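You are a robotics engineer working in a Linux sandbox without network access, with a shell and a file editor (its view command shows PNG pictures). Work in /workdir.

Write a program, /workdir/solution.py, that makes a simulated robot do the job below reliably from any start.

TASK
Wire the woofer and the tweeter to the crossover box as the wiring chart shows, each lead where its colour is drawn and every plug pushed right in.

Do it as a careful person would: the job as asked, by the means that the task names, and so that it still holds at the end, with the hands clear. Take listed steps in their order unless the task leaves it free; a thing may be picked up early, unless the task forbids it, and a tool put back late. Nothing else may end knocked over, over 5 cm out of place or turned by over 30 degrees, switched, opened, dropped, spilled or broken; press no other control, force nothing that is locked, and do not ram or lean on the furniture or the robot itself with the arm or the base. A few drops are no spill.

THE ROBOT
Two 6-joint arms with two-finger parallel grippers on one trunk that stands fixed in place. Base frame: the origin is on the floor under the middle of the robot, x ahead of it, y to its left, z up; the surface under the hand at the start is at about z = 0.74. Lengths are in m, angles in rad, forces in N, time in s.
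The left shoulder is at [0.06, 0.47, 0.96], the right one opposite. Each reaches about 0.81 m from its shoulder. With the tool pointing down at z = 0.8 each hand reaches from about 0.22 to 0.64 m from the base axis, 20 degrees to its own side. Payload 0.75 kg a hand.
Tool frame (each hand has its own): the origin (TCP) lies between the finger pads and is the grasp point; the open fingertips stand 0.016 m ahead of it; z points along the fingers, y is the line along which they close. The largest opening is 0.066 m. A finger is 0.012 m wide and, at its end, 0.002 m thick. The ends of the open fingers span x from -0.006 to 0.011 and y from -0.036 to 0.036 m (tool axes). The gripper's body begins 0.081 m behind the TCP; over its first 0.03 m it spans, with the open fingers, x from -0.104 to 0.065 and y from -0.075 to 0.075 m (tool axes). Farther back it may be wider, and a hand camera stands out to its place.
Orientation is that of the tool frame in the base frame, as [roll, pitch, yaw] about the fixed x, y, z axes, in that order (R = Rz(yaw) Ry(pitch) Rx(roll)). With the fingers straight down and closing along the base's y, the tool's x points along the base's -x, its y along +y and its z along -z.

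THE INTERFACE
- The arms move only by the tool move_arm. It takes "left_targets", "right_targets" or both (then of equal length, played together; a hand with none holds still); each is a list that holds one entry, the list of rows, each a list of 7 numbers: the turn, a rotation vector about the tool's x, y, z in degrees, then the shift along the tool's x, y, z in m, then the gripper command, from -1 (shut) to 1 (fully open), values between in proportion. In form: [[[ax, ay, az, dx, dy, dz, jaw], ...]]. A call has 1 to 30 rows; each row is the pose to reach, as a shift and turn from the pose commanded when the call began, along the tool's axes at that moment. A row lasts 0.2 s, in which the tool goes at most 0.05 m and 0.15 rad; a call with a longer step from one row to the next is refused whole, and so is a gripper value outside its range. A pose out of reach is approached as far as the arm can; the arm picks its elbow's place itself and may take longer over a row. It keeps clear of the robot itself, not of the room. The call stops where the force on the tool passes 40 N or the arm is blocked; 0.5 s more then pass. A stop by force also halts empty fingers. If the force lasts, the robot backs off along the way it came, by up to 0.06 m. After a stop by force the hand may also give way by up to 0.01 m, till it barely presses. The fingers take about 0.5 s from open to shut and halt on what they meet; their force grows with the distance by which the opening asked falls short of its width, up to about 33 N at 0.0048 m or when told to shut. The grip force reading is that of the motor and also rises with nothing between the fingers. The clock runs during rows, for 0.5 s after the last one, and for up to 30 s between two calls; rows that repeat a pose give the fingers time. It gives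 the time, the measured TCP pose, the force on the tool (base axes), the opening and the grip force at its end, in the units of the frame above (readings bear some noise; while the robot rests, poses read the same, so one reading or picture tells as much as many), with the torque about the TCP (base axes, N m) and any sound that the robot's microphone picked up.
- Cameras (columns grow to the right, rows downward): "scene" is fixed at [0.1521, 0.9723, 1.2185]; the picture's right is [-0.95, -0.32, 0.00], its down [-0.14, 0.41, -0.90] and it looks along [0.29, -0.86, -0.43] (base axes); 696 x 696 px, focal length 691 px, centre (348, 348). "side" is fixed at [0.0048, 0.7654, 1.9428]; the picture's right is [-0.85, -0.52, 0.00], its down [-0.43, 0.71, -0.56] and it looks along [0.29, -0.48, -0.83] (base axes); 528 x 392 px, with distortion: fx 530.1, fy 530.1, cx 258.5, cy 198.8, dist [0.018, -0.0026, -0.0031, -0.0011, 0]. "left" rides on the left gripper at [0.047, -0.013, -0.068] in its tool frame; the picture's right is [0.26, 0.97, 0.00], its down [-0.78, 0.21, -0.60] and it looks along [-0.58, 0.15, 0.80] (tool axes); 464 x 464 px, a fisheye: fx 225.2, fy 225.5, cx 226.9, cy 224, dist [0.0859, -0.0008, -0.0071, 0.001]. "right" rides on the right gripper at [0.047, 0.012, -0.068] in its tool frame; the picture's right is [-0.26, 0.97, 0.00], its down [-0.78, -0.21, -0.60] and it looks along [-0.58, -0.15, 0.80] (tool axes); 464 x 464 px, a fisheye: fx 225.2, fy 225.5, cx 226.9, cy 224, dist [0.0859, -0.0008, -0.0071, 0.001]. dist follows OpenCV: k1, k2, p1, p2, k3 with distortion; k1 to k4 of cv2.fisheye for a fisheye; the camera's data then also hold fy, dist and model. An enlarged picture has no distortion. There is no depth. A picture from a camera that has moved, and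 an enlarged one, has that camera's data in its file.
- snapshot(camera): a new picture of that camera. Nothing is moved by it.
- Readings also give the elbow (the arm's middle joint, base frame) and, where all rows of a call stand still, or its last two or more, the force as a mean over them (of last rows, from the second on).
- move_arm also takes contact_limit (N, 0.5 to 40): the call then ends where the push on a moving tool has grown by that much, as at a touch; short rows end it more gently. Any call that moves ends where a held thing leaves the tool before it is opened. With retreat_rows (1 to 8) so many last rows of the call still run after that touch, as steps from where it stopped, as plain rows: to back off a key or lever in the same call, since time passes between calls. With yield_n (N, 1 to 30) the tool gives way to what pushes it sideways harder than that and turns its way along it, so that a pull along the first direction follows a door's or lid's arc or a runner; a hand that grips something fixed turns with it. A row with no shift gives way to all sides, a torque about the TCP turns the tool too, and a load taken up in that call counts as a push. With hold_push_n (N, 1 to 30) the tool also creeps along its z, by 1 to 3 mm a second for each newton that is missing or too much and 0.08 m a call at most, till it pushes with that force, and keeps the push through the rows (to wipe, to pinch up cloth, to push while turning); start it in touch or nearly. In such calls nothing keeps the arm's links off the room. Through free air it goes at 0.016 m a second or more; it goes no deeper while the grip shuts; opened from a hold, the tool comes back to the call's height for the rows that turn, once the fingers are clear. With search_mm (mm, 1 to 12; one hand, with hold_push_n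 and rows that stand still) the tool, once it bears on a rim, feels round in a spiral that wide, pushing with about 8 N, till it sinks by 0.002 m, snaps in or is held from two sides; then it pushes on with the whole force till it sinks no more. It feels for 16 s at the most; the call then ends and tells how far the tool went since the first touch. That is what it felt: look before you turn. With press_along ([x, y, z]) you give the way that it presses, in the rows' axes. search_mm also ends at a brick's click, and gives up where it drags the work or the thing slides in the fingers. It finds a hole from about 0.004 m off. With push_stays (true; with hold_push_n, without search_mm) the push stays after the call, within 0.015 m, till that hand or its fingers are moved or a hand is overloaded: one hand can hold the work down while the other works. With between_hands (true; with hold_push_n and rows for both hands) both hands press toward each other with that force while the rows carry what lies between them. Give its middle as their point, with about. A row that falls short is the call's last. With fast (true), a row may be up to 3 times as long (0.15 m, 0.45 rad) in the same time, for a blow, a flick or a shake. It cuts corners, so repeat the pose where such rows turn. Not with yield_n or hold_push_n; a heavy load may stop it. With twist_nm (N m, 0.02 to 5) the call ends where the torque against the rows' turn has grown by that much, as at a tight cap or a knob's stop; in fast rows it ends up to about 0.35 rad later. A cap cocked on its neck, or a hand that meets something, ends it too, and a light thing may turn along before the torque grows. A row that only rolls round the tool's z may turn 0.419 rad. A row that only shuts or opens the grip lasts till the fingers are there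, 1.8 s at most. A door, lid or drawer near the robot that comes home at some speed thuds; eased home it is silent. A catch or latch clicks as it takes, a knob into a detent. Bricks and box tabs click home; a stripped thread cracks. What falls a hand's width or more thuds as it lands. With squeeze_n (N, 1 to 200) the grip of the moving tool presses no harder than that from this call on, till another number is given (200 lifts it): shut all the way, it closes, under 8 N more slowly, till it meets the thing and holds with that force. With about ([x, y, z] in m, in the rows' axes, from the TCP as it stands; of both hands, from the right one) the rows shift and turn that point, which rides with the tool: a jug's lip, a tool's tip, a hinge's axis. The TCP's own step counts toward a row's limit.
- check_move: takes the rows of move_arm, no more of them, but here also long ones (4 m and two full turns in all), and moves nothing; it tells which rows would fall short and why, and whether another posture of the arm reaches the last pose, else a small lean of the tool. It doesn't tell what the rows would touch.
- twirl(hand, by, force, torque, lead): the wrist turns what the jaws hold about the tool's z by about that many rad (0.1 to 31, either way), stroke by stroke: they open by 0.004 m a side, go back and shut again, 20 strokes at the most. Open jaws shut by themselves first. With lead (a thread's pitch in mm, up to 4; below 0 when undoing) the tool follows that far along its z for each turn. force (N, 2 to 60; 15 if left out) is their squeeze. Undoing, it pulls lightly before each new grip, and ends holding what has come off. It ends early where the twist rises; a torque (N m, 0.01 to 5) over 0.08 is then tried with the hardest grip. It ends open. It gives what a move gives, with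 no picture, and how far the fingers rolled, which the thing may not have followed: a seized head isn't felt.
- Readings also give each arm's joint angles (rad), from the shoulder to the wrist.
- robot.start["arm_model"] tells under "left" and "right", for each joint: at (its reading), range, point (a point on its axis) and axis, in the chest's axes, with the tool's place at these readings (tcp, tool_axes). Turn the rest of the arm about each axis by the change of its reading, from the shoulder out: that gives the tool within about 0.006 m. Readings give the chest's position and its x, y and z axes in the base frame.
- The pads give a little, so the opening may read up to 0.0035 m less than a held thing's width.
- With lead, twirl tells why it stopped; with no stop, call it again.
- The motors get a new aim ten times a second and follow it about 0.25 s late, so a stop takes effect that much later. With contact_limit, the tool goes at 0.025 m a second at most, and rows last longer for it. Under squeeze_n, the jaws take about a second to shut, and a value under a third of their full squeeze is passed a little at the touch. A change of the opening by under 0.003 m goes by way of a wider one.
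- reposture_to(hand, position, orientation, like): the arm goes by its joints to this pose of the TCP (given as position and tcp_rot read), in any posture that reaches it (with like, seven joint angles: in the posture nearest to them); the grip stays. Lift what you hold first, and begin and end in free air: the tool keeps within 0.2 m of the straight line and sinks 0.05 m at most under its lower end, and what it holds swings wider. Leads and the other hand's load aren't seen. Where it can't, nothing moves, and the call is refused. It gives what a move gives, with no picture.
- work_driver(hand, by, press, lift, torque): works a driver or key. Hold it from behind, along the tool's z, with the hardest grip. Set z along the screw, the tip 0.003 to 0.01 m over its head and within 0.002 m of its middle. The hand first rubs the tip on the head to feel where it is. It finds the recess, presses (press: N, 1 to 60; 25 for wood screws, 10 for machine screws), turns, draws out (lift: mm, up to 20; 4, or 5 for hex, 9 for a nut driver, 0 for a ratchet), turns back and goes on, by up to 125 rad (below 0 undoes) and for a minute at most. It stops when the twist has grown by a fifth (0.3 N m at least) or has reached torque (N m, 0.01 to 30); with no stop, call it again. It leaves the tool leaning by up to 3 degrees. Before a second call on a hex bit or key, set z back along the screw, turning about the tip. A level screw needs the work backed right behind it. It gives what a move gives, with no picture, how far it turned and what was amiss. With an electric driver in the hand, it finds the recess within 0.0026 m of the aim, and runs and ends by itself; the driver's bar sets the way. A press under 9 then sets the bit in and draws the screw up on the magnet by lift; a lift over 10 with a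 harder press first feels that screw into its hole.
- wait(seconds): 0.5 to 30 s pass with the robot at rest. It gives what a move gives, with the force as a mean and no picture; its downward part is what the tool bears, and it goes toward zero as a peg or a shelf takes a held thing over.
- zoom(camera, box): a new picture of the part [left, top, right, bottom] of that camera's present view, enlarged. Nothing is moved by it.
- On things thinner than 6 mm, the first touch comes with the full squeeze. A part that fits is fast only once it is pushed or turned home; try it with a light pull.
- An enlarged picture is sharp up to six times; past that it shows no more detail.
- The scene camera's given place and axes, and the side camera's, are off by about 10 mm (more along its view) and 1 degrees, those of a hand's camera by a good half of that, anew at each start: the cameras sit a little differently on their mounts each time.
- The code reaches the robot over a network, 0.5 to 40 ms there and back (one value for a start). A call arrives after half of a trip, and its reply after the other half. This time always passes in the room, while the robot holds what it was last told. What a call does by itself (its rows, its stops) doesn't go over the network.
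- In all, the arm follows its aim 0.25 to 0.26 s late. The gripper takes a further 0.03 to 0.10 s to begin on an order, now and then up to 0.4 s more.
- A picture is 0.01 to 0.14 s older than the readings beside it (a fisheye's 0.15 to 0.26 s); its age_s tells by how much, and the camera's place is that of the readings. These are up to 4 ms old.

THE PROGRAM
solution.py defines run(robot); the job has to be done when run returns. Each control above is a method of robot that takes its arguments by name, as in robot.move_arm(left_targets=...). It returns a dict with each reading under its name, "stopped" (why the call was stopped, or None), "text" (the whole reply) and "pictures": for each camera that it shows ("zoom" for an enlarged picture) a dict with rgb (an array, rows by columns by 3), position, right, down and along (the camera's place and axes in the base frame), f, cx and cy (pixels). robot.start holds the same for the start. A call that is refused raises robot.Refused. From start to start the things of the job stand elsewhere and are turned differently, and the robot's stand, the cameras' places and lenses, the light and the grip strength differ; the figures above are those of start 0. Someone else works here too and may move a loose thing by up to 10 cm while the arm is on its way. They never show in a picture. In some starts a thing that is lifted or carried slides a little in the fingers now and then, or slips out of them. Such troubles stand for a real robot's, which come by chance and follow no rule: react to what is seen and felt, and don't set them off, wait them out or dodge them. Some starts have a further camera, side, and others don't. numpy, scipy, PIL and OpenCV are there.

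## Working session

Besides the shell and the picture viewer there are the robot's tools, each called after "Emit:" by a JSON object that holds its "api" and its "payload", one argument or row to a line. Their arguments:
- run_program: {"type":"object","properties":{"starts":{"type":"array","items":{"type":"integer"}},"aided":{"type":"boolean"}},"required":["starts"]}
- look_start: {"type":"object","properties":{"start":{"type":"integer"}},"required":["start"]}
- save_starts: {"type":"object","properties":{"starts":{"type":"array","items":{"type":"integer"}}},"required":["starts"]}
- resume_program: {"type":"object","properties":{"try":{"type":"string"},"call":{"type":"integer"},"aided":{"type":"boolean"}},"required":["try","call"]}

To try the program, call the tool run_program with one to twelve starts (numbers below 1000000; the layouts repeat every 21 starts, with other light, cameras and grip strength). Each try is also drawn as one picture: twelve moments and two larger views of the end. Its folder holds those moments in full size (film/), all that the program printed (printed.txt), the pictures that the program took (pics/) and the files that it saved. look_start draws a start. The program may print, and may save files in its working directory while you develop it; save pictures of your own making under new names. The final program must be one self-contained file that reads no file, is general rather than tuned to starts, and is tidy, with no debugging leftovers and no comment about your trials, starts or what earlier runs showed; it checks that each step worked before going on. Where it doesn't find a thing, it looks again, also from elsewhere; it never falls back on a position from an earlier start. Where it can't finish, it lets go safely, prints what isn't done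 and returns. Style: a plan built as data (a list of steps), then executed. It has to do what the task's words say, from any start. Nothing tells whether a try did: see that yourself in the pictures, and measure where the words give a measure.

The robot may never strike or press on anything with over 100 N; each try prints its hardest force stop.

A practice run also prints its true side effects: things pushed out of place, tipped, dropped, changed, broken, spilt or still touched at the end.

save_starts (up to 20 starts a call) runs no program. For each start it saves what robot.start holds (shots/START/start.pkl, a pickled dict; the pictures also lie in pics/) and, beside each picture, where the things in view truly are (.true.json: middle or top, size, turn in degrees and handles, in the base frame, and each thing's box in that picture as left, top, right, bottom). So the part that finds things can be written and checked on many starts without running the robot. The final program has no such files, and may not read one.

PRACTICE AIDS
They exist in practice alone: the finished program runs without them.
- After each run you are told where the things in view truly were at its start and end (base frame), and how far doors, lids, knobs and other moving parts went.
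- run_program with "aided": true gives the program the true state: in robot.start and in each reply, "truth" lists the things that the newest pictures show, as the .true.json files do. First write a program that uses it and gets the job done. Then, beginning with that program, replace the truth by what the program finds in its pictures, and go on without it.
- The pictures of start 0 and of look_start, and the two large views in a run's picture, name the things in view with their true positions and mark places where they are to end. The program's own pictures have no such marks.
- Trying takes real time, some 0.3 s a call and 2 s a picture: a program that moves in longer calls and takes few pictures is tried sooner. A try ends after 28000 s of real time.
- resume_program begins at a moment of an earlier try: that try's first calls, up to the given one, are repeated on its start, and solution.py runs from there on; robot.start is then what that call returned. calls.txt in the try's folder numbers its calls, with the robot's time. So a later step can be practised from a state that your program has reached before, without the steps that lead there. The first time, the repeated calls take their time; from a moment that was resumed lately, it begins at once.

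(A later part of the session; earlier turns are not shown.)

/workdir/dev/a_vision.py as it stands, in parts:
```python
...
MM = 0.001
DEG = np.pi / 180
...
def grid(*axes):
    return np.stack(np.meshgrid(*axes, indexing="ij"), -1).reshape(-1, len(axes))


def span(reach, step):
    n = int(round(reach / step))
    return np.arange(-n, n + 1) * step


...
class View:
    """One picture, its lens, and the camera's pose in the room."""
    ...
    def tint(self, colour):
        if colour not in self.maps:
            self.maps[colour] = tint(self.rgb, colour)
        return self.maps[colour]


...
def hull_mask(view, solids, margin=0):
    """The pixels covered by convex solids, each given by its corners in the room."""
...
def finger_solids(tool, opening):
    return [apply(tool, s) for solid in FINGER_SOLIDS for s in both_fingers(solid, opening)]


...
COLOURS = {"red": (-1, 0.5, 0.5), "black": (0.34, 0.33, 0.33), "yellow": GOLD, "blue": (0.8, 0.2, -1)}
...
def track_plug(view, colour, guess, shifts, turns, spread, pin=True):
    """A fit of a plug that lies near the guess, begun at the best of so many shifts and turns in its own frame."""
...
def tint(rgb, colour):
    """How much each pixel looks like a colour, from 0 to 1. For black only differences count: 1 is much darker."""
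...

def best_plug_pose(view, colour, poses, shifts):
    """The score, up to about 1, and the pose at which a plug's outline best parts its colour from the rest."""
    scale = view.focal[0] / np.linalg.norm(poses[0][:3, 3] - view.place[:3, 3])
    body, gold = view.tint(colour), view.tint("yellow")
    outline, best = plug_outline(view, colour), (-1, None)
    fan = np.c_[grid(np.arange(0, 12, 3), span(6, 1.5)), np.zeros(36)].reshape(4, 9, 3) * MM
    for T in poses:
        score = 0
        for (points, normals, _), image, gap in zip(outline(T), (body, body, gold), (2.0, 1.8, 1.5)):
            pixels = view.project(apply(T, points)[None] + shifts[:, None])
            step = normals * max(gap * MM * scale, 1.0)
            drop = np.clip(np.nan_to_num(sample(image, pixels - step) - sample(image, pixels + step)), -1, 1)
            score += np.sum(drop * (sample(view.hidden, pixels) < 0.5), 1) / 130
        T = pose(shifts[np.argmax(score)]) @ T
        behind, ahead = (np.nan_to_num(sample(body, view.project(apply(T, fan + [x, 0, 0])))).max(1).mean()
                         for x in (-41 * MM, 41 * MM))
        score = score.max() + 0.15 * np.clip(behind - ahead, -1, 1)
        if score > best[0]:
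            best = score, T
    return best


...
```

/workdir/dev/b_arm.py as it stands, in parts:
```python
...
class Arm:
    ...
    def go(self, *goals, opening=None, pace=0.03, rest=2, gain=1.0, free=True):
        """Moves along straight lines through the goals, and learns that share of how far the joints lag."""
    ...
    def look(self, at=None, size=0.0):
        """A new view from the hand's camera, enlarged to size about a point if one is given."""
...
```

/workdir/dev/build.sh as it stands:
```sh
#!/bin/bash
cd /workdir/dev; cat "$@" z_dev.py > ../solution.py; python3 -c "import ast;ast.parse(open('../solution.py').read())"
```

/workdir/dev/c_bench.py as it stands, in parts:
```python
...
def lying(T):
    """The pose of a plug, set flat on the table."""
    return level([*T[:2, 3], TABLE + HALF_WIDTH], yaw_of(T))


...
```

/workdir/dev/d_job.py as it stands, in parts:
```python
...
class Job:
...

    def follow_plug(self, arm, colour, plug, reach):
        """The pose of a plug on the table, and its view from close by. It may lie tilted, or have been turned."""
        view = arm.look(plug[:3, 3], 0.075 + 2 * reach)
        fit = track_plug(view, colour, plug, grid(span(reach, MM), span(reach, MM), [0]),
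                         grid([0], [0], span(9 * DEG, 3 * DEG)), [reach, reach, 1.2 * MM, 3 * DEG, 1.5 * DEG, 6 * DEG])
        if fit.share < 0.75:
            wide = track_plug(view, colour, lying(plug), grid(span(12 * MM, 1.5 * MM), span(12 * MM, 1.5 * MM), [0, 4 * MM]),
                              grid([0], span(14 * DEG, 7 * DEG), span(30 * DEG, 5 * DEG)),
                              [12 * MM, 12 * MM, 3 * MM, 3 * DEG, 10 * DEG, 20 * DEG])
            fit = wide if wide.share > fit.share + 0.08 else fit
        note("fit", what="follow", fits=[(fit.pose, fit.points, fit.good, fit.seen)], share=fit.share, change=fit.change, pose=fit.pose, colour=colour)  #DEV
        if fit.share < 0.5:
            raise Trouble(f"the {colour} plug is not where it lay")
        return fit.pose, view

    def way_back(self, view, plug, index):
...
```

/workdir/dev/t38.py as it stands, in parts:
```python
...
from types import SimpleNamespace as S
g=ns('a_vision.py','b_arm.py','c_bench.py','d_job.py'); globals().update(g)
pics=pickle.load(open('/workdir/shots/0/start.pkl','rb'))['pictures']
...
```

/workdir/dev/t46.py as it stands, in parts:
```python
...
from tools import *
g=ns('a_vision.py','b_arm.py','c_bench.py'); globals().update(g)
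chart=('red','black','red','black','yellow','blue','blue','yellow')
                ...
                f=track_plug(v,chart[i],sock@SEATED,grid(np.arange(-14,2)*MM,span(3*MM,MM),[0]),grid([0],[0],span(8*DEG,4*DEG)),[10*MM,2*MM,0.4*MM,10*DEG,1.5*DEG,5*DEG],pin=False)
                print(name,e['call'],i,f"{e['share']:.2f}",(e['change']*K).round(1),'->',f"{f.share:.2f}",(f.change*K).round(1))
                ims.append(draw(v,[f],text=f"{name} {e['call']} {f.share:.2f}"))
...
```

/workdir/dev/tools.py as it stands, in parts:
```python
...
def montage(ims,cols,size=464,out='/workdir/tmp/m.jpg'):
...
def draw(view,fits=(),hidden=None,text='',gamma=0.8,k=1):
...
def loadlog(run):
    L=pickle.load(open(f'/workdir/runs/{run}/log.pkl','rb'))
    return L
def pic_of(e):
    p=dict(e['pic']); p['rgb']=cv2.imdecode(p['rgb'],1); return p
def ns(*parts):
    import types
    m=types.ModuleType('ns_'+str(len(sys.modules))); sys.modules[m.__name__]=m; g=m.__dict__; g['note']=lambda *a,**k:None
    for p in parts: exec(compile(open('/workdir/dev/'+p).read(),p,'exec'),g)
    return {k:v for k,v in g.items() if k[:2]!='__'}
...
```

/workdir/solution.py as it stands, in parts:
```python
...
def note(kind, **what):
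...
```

View /workdir/tmp/m.jpg

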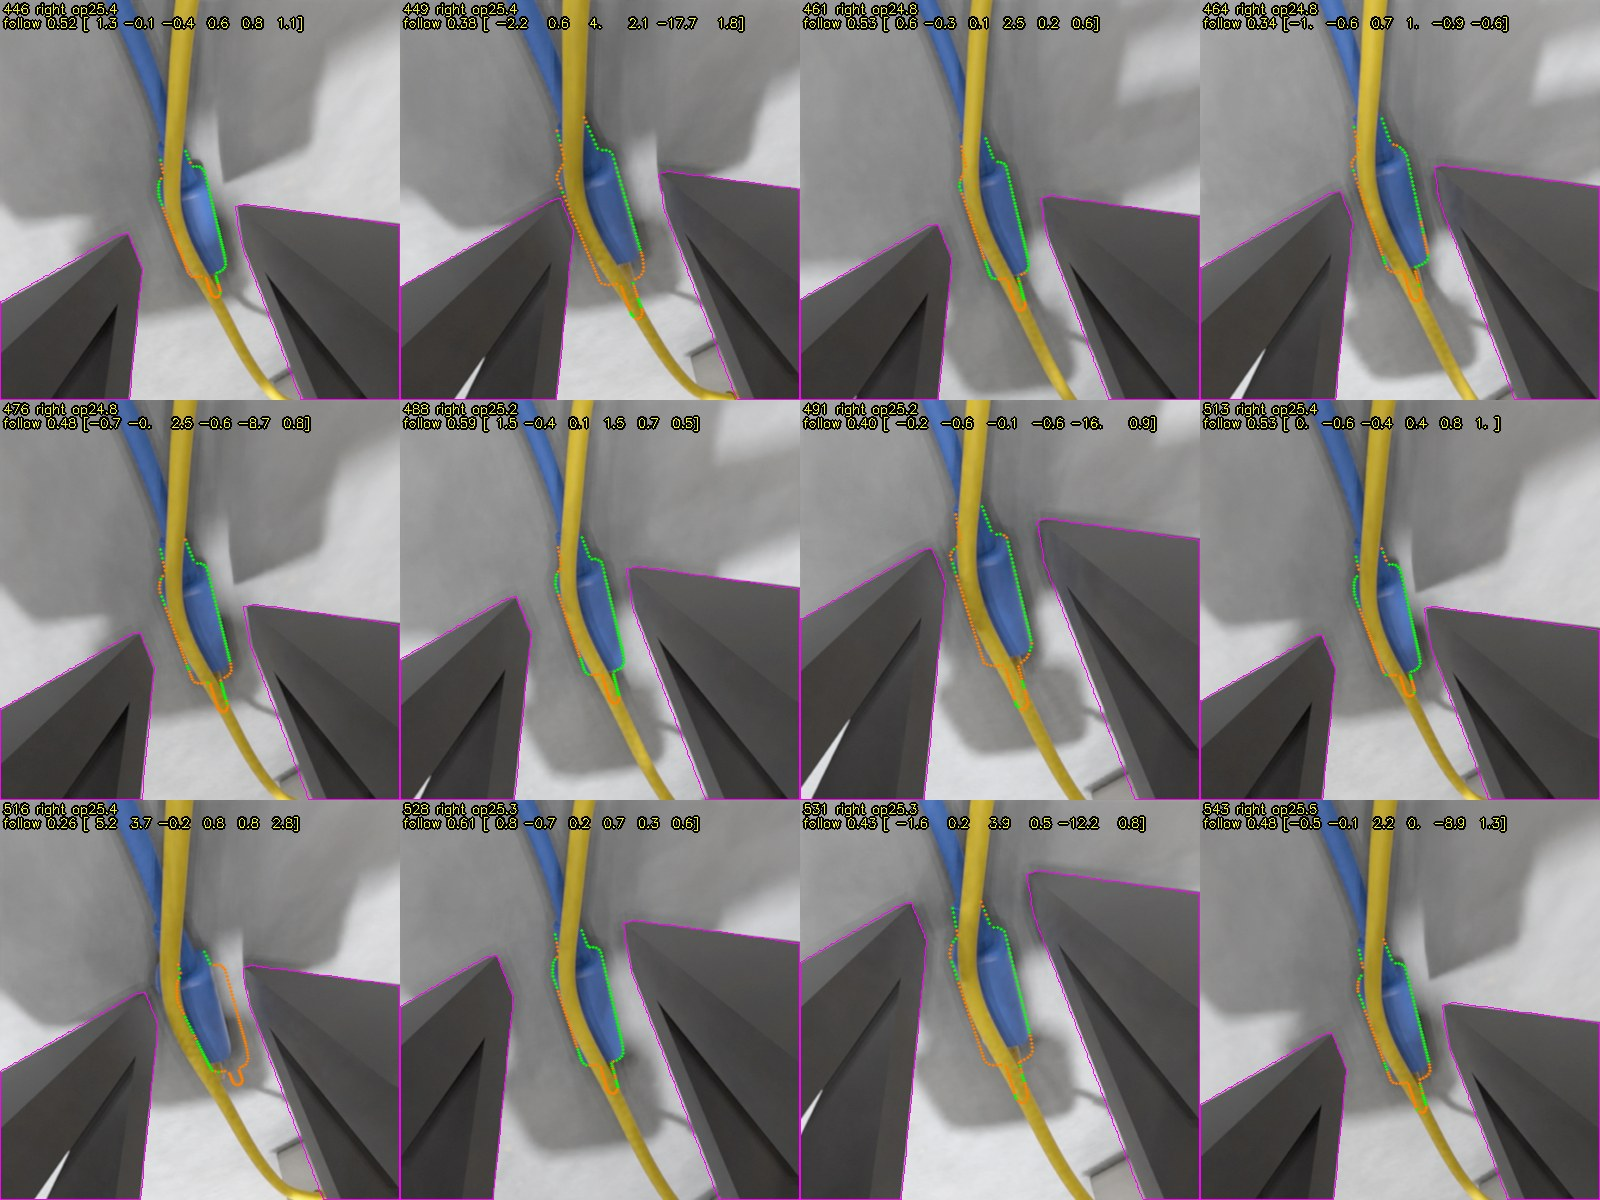

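```bash
cd /workdir/dev; cat > t47.py <<'E'
"""follow fits that leave out other leads"""
from tools import *
g=ns('a_vision.py','b_arm.py','c_bench.py'); globals().update(g)
from copy import copy
def view_of(e):
    v=View(pic_of(e),e['tool']@e['mount']); v.hidden+=hull_mask(v,finger_solids(e['tool'],e['opening']),1); return v
def uncovered(view, colour):
    floors = {other: 0.7 for other in COLOURS} | {"black": np.median(view.tint("black")) + 1}
    covered = np.any([view.tint(other) > floors[other] for other in COLOURS if other != colour], 0).astype(np.uint8)
    covered = cv2.morphologyEx(covered, cv2.MORPH_OPEN, np.ones((5, 5), np.uint8))
    view = copy(view)
    view.hidden = view.hidden + cv2.dilate(covered, np.ones((9, 9), np.uint8))
    return view
K=np.r_[[1000]*3,[57.3]*3]
ims=[];n=0
for run in sorted(sum((glob.glob('/workdir/runs/'+p+'_*') for p in sys.argv[1:]),[])):
    name=os.path.basename(run); L=loadlog(name)
    for e in L:
        if e['kind']=='look': look=e
        if e['kind']=='hold': plug=e['at']; reach=8*MM
        if e['kind']=='fit' and e['what']=='follow':
            n+=1
            if e['share']<0.72:
                v=uncovered(view_of(look),e['colour'])
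                f=track_plug(v,e['colour'],plug,grid(span(reach, MM), span(reach, MM), [0]),grid([0], [0], span(9 * DEG, 3 * DEG)), [reach, reach, 1.2 * MM, 3 * DEG, 1.5 * DEG, 6 * DEG])
                print(name,e['call'],e['colour'],f"{e['share']:.2f}",(e['change']*K).round(1),'->',f"{f.share:.2f} {f.good.sum()}",(f.change*K).round(1))
                ims.append(draw(v,[f],v.hidden,text=f"{name} {e['call']} {e['share']:.2f} {f.share:.2f}"))
                if f.share>e['share']+0.08: e['pose']=f.pose
            plug=e['pose']; reach=4*MM
print(n,len(ims))
montage(ims[::max(1,len(ims)//20)][:24],6,280)
E
python3 t47.py 026 027 028 020 022
```

```text
026_start130 180 black 0.72 [ 1.   0.4 -0.6  1.3  1.5  0.1] -> 0.67 56 [-2.1 -0.3  1.  -0.7 -0.9 -0.7]
026_start130 183 black 0.71 [ 4.5  1.4 -3.   3.9 -0.9 -1.1] -> 0.77 61 [ 3.4  1.1 -0.9  0.8  1.   0.4]
026_start135 205 black 0.68 [ 0.7  1.  -0.8 -5.3  0.4 -1.2] -> 0.79 65 [ 2.1  1.2 -2.   3.4 -0.4 -0.7]
026_start138 382 blue 0.68 [ 5.7  5.1 -0.4  0.2  2.4  5.1] -> 0.85 34 [ 4.5  5.2  0.1 -0.1  0.2  5.7]
027_start132 264 black 0.63 [-2.5  0.7 -0.5  2.  -0.   0. ] -> 0.64 54 [-5.4  1.  -0.4  1.1 -0.1  0.8]
027_start132 267 black 0.70 [ 2.3  0.   0.3 -2.1  0.1  0.7] -> 0.53 41 [-2.2 -0.   0.5  1.9  0.2  0.4]
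027_start132 269 black 0.67 [ 0.9  0.2 -0.5  0.7 -0.5 -0.1] -> 0.56 44 [-2.8  0.1  0.   2.3  0.5  0.3]
027_start139 50 black 0.67 [-0.  -0.2  0.4 -2.8  0.4  0. ] -> 0.81 69 [ 1.   0.4 -0.9  4.7 -0.1  0.8]
027_start139 85 black 0.69 [ 1.4 -0.4  0.5 -6.1  1.3  0. ] -> 0.65 59 [-3.3 -0.2  0.9 -0.8 -0.   0.6]
027_start145 262 black 0.71 [ 1.5  0.2 -0.3 -1.3  0.2 -0.2] -> 0.66 59 [-3.7  0.1  0.3  1.4 -0.6  0.1]
028_start139 50 black 0.71 [ 0.  -0.4 -0.   2.4  0.3  0.4] -> 0.71 59 [ 1.1  0.5 -1.   0.3  0.7  1.1]
028_start139 52 black 0.68 [ 0.5  0.4 -0.4  1.8 -0.1 -0.1] -> 0.77 65 [ 1.9  1.4 -2.4  5.5  0.1  0.8]
028_start139 352 yellow 0.35 [-3.4 10.1  0.1  0.3  4.9 34.4] -> 0.00 0 [ 0.  0.  0. -0.  0. -0.]
028_start141 153 black 0.70 [-3.7  0.1  0.6  0.6 -0.9 -0.6] -> 0.75 63 [-3.7  0.4  1.2  1.4  0.2 -0.2]
028_start141 157 black 0.72 [-5.   0.2  2.9 -1.6 -0.6 -0.2] -> 0.74 63 [-5.1  0.2  3.  -1.6  0.1 -0.1]
028_start141 159 black 0.70 [-0.7 -0.2  0.2 -0.7 -0.3  0.3] -> 0.66 55 [-0.6 -0.2  0.  -1.   0.4  0.5]
028_start141 446 blue 0.52 [ 1.3 -0.1 -0.4  0.6  0.8  1.1] -> 1.00 22 [ 1.2 -0.1  0.1  0.3  0.1  0.9]
028_start141 449 blue 0.38 [ -2.2   0.6   4.    2.1 -17.7   1.8] -> 0.68 17 [ 0.   0.4 -0.   0.   0.   0.4]
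028_start141 461 blue 0.53 [ 0.6 -0.3  0.1  2.5  0.2  0.6] -> 1.00 22 [ 0.3 -0.3 -0.   1.1  0.   0.6]
028_start141 464 blue 0.34 [-1.  -0.6  0.7  1.  -0.9 -0.6] -> 0.53 9 [ 3.5 -0.3  0.2  0.4  0.1  0. ]
028_start141 476 blue 0.48 [-0.7 -0.   2.5 -0.6 -8.7  0.8] -> 0.90 18 [ 0.4 -0.2  0.1 -0.5  0.1  0.3]
028_start141 488 blue 0.59 [ 1.5 -0.4  0.1  1.5  0.7  0.5] -> 1.00 31 [ 1.3 -0.3  0.2  0.5  0.1  0.5]
028_start141 491 blue 0.40 [ -0.2  -0.6  -0.1  -0.6 -16.    0.9] -> 1.00 21 [-0.2 -0.2 -0.6 -0.7  0.1  0.5]
028_start141 513 blue 0.53 [ 0.  -0.6 -0.4  0.4  0.8  1. ] -> 1.00 30 [ 0.1 -0.6 -0.6  0.3  0.8  0.9]
028_start141 516 blue 0.26 [ 5.2  3.7 -0.2  0.8  0.8  2.8] -> 0.96 23 [-0.1 -0.2  0.1 -0.3 -0.1 -0.1]
028_start141 528 blue 0.61 [ 0.8 -0.7  0.2  0.7  0.3  0.6] -> 1.00 42 [ 0.9 -0.7  0.1  0.1  0.3  0.8]
028_start141 531 blue 0.43 [ -1.6   0.2   3.9   0.5 -12.2   0.8] -> 1.00 42 [-0.   0.1 -0.1 -0.3  1.  -0. ]
028_start141 543 blue 0.48 [-0.5 -0.1  2.2  0.  -8.9  1.3] -> 1.00 23 [ 0.5 -0.3  0.1  0.5  0.1  0.4]
028_start141 555 blue 0.72 [ 2.8 -0.7 -1.8 -8.1 -0.2  1.1] -> 0.93 37 [ 2.6 -0.5 -0.   0.2  0.   0.9]
028_start141 558 blue 0.65 [-1.4  0.   2.7  3.   0.5 -0.3] -> 0.97 34 [-0.1  0.3  0.3  0.   0.2 -0. ]
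028_start201 189 black 0.67 [-0.1 -0.3  0.5 -0.8  0.2  0. ] -> 0.65 51 [ 1.  -0.1 -0.5  0.5 -0.3 -0.4]
028_start204 198 red 0.72 [-1.2 -0.4  0.8 -1.7  1.2  0.3] -> 0.97 34 [-1.  -0.3  0.6 -1.4  0.5  0.2]
904 32
```

View /workdir/tmp/m.jpg

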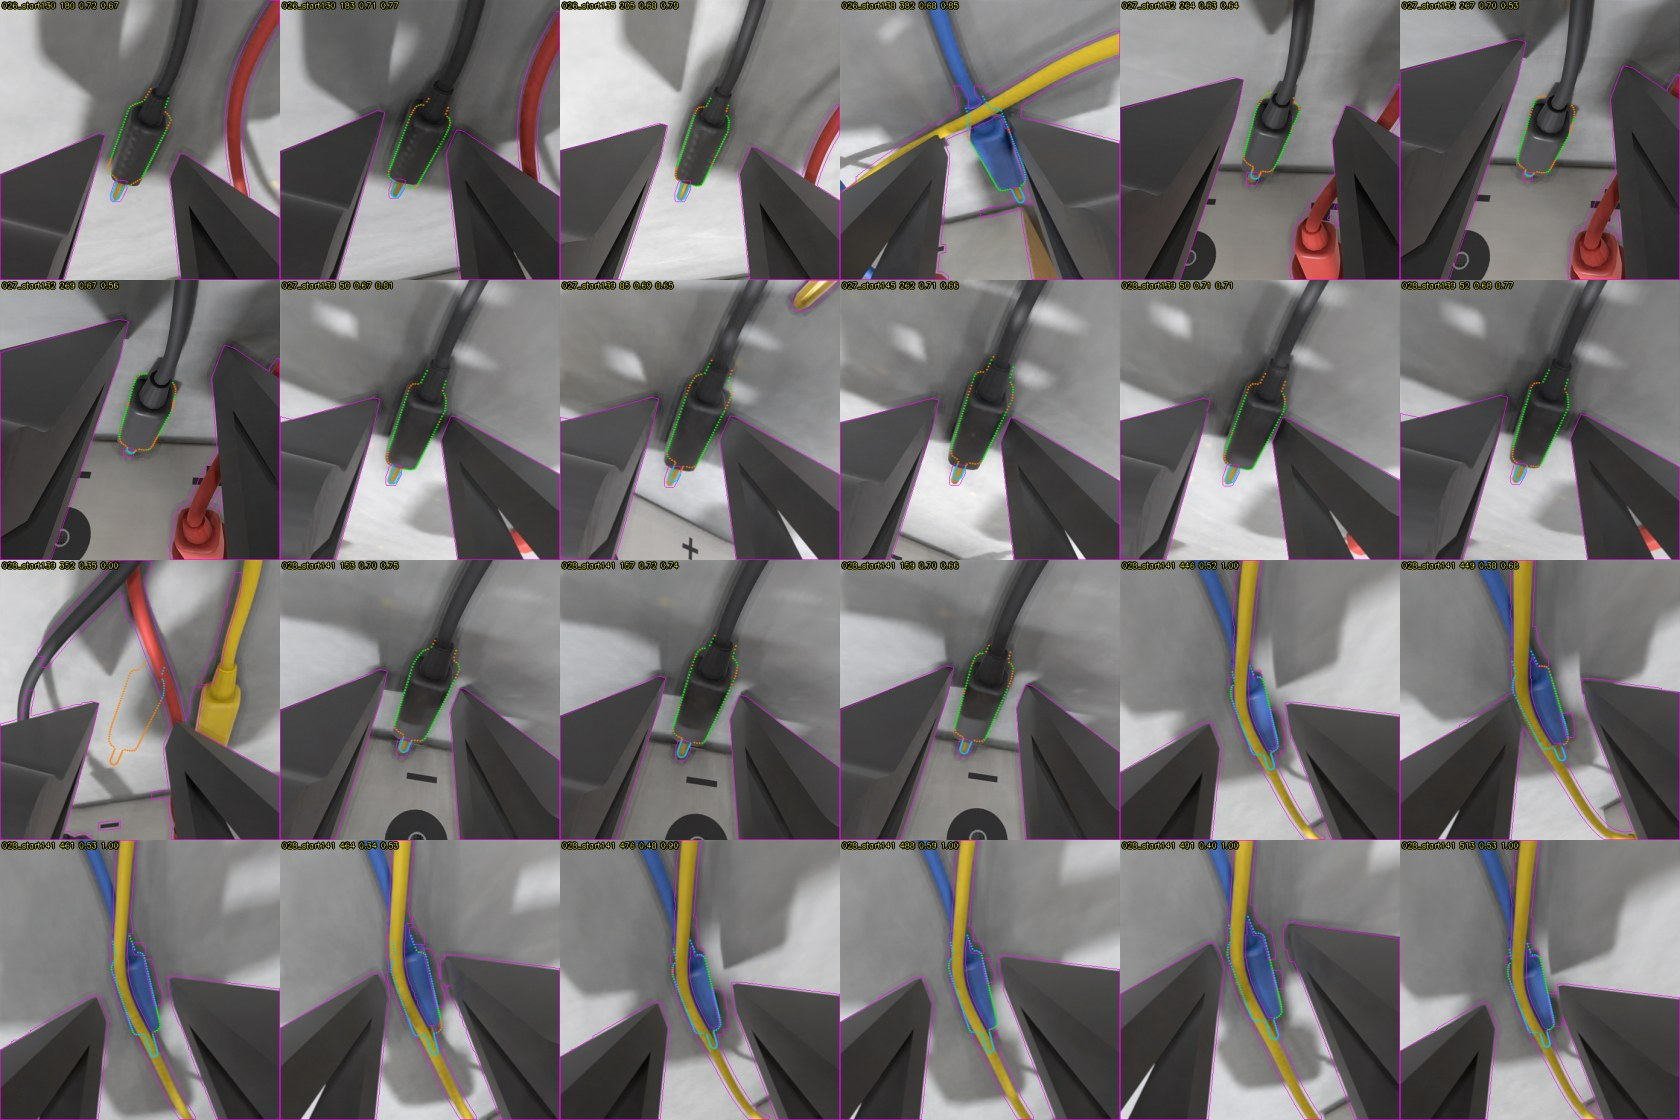

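```bash
cd /workdir/dev; python3 - <<'E'
s=open('a_vision.py').read()
s=s.replace('''def best_plug_pose(view, colour, poses, shifts):''','''def without_other_leads(view, colour):
    """A copy of a close view in which the leads of other colours count as hiding what lies under them."""
    floors = dict.fromkeys(COLOURS, 0.7) | {"black": np.median(view.tint("black")) + 1}
    leads = np.any([view.tint(other) > floors[other] for other in COLOURS if other != colour], 0).astype(np.uint8)
    leads = cv2.morphologyEx(leads, cv2.MORPH_OPEN, np.ones((5, 5), np.uint8))
    view = copy(view)
    view.hidden = view.hidden + cv2.dilate(leads, np.ones((7, 7), np.uint8))
    return view


def best_plug_pose(view, colour, poses, shifts):''')
open('a_vision.py','w').write(s)
s=open('d_job.py').read()
old=s[s.index('    def follow_plug('):s.index('        note("fit", what="follow"')]
new='''    def follow_plug(self, arm, colour, plug, reach):
        """The pose of a plug on the table, and its view from close by. It may lie tilted, turned or under another lead."""
        view = arm.look(plug[:3, 3], 0.075 + 2 * reach)
        near = (grid(span(reach, MM), span(reach, MM), [0]), grid([0], [0], span(9 * DEG, 3 * DEG)),
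                [reach, reach, 1.2 * MM, 3 * DEG, 1.5 * DEG, 6 * DEG])
        fit = track_plug(view, colour, plug, *near)
        if fit.share < 0.75:
            wide = track_plug(view, colour, lying(plug), grid(span(12 * MM, 1.5 * MM), span(12 * MM, 1.5 * MM), [0, 4 * MM]),
                              grid([0], span(14 * DEG, 7 * DEG), span(30 * DEG, 5 * DEG)),
                              [12 * MM, 12 * MM, 3 * MM, 3 * DEG, 10 * DEG, 20 * DEG])
            fit = wide if wide.share > fit.share + 0.08 else fit
        if fit.share < 0.62:
            covered = track_plug(without_other_leads(view, colour), colour, plug, *near)
            fit = covered if covered.share > 0.65 and covered.good.sum() >= 15 else fit
'''
s=s.replace(old,new)
open('d_job.py','w').write(s)
E
cat > final.sh <<'E'
#!/bin/bash
cd /workdir/dev
{ cat head.txt; cat a_vision.py b_arm.py c_bench.py d_job.py | grep -v '#DEV'; } > ../solution.py
python3 -c "import ast;ast.parse(open('../solution.py').read())"
E
chmod +x final.sh
cat > head.txt <<'E'
"""Wires the woofer and the tweeter to the crossover box as the wiring chart shows.

The hand cameras find the sockets, the chart and the plugs. Each plug is then taken by its barrel, looked at
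in the fingers, pushed into its socket till it snaps home, and looked at again once the hand has let go.
The plan is a list of steps; a step that does not work ends with the hand let go and is tried afresh.

Lengths are in m, angles in rad, forces in N; poses are 4x4 matrices in the base frame unless said otherwise.
"""

E
mkdir -p old/029; cp a_vision.py b_arm.py c_bench.py d_job.py old/029/
./build.sh a_vision.py b_arm.py c_bench.py d_job.py
```

```text
(no output)
```

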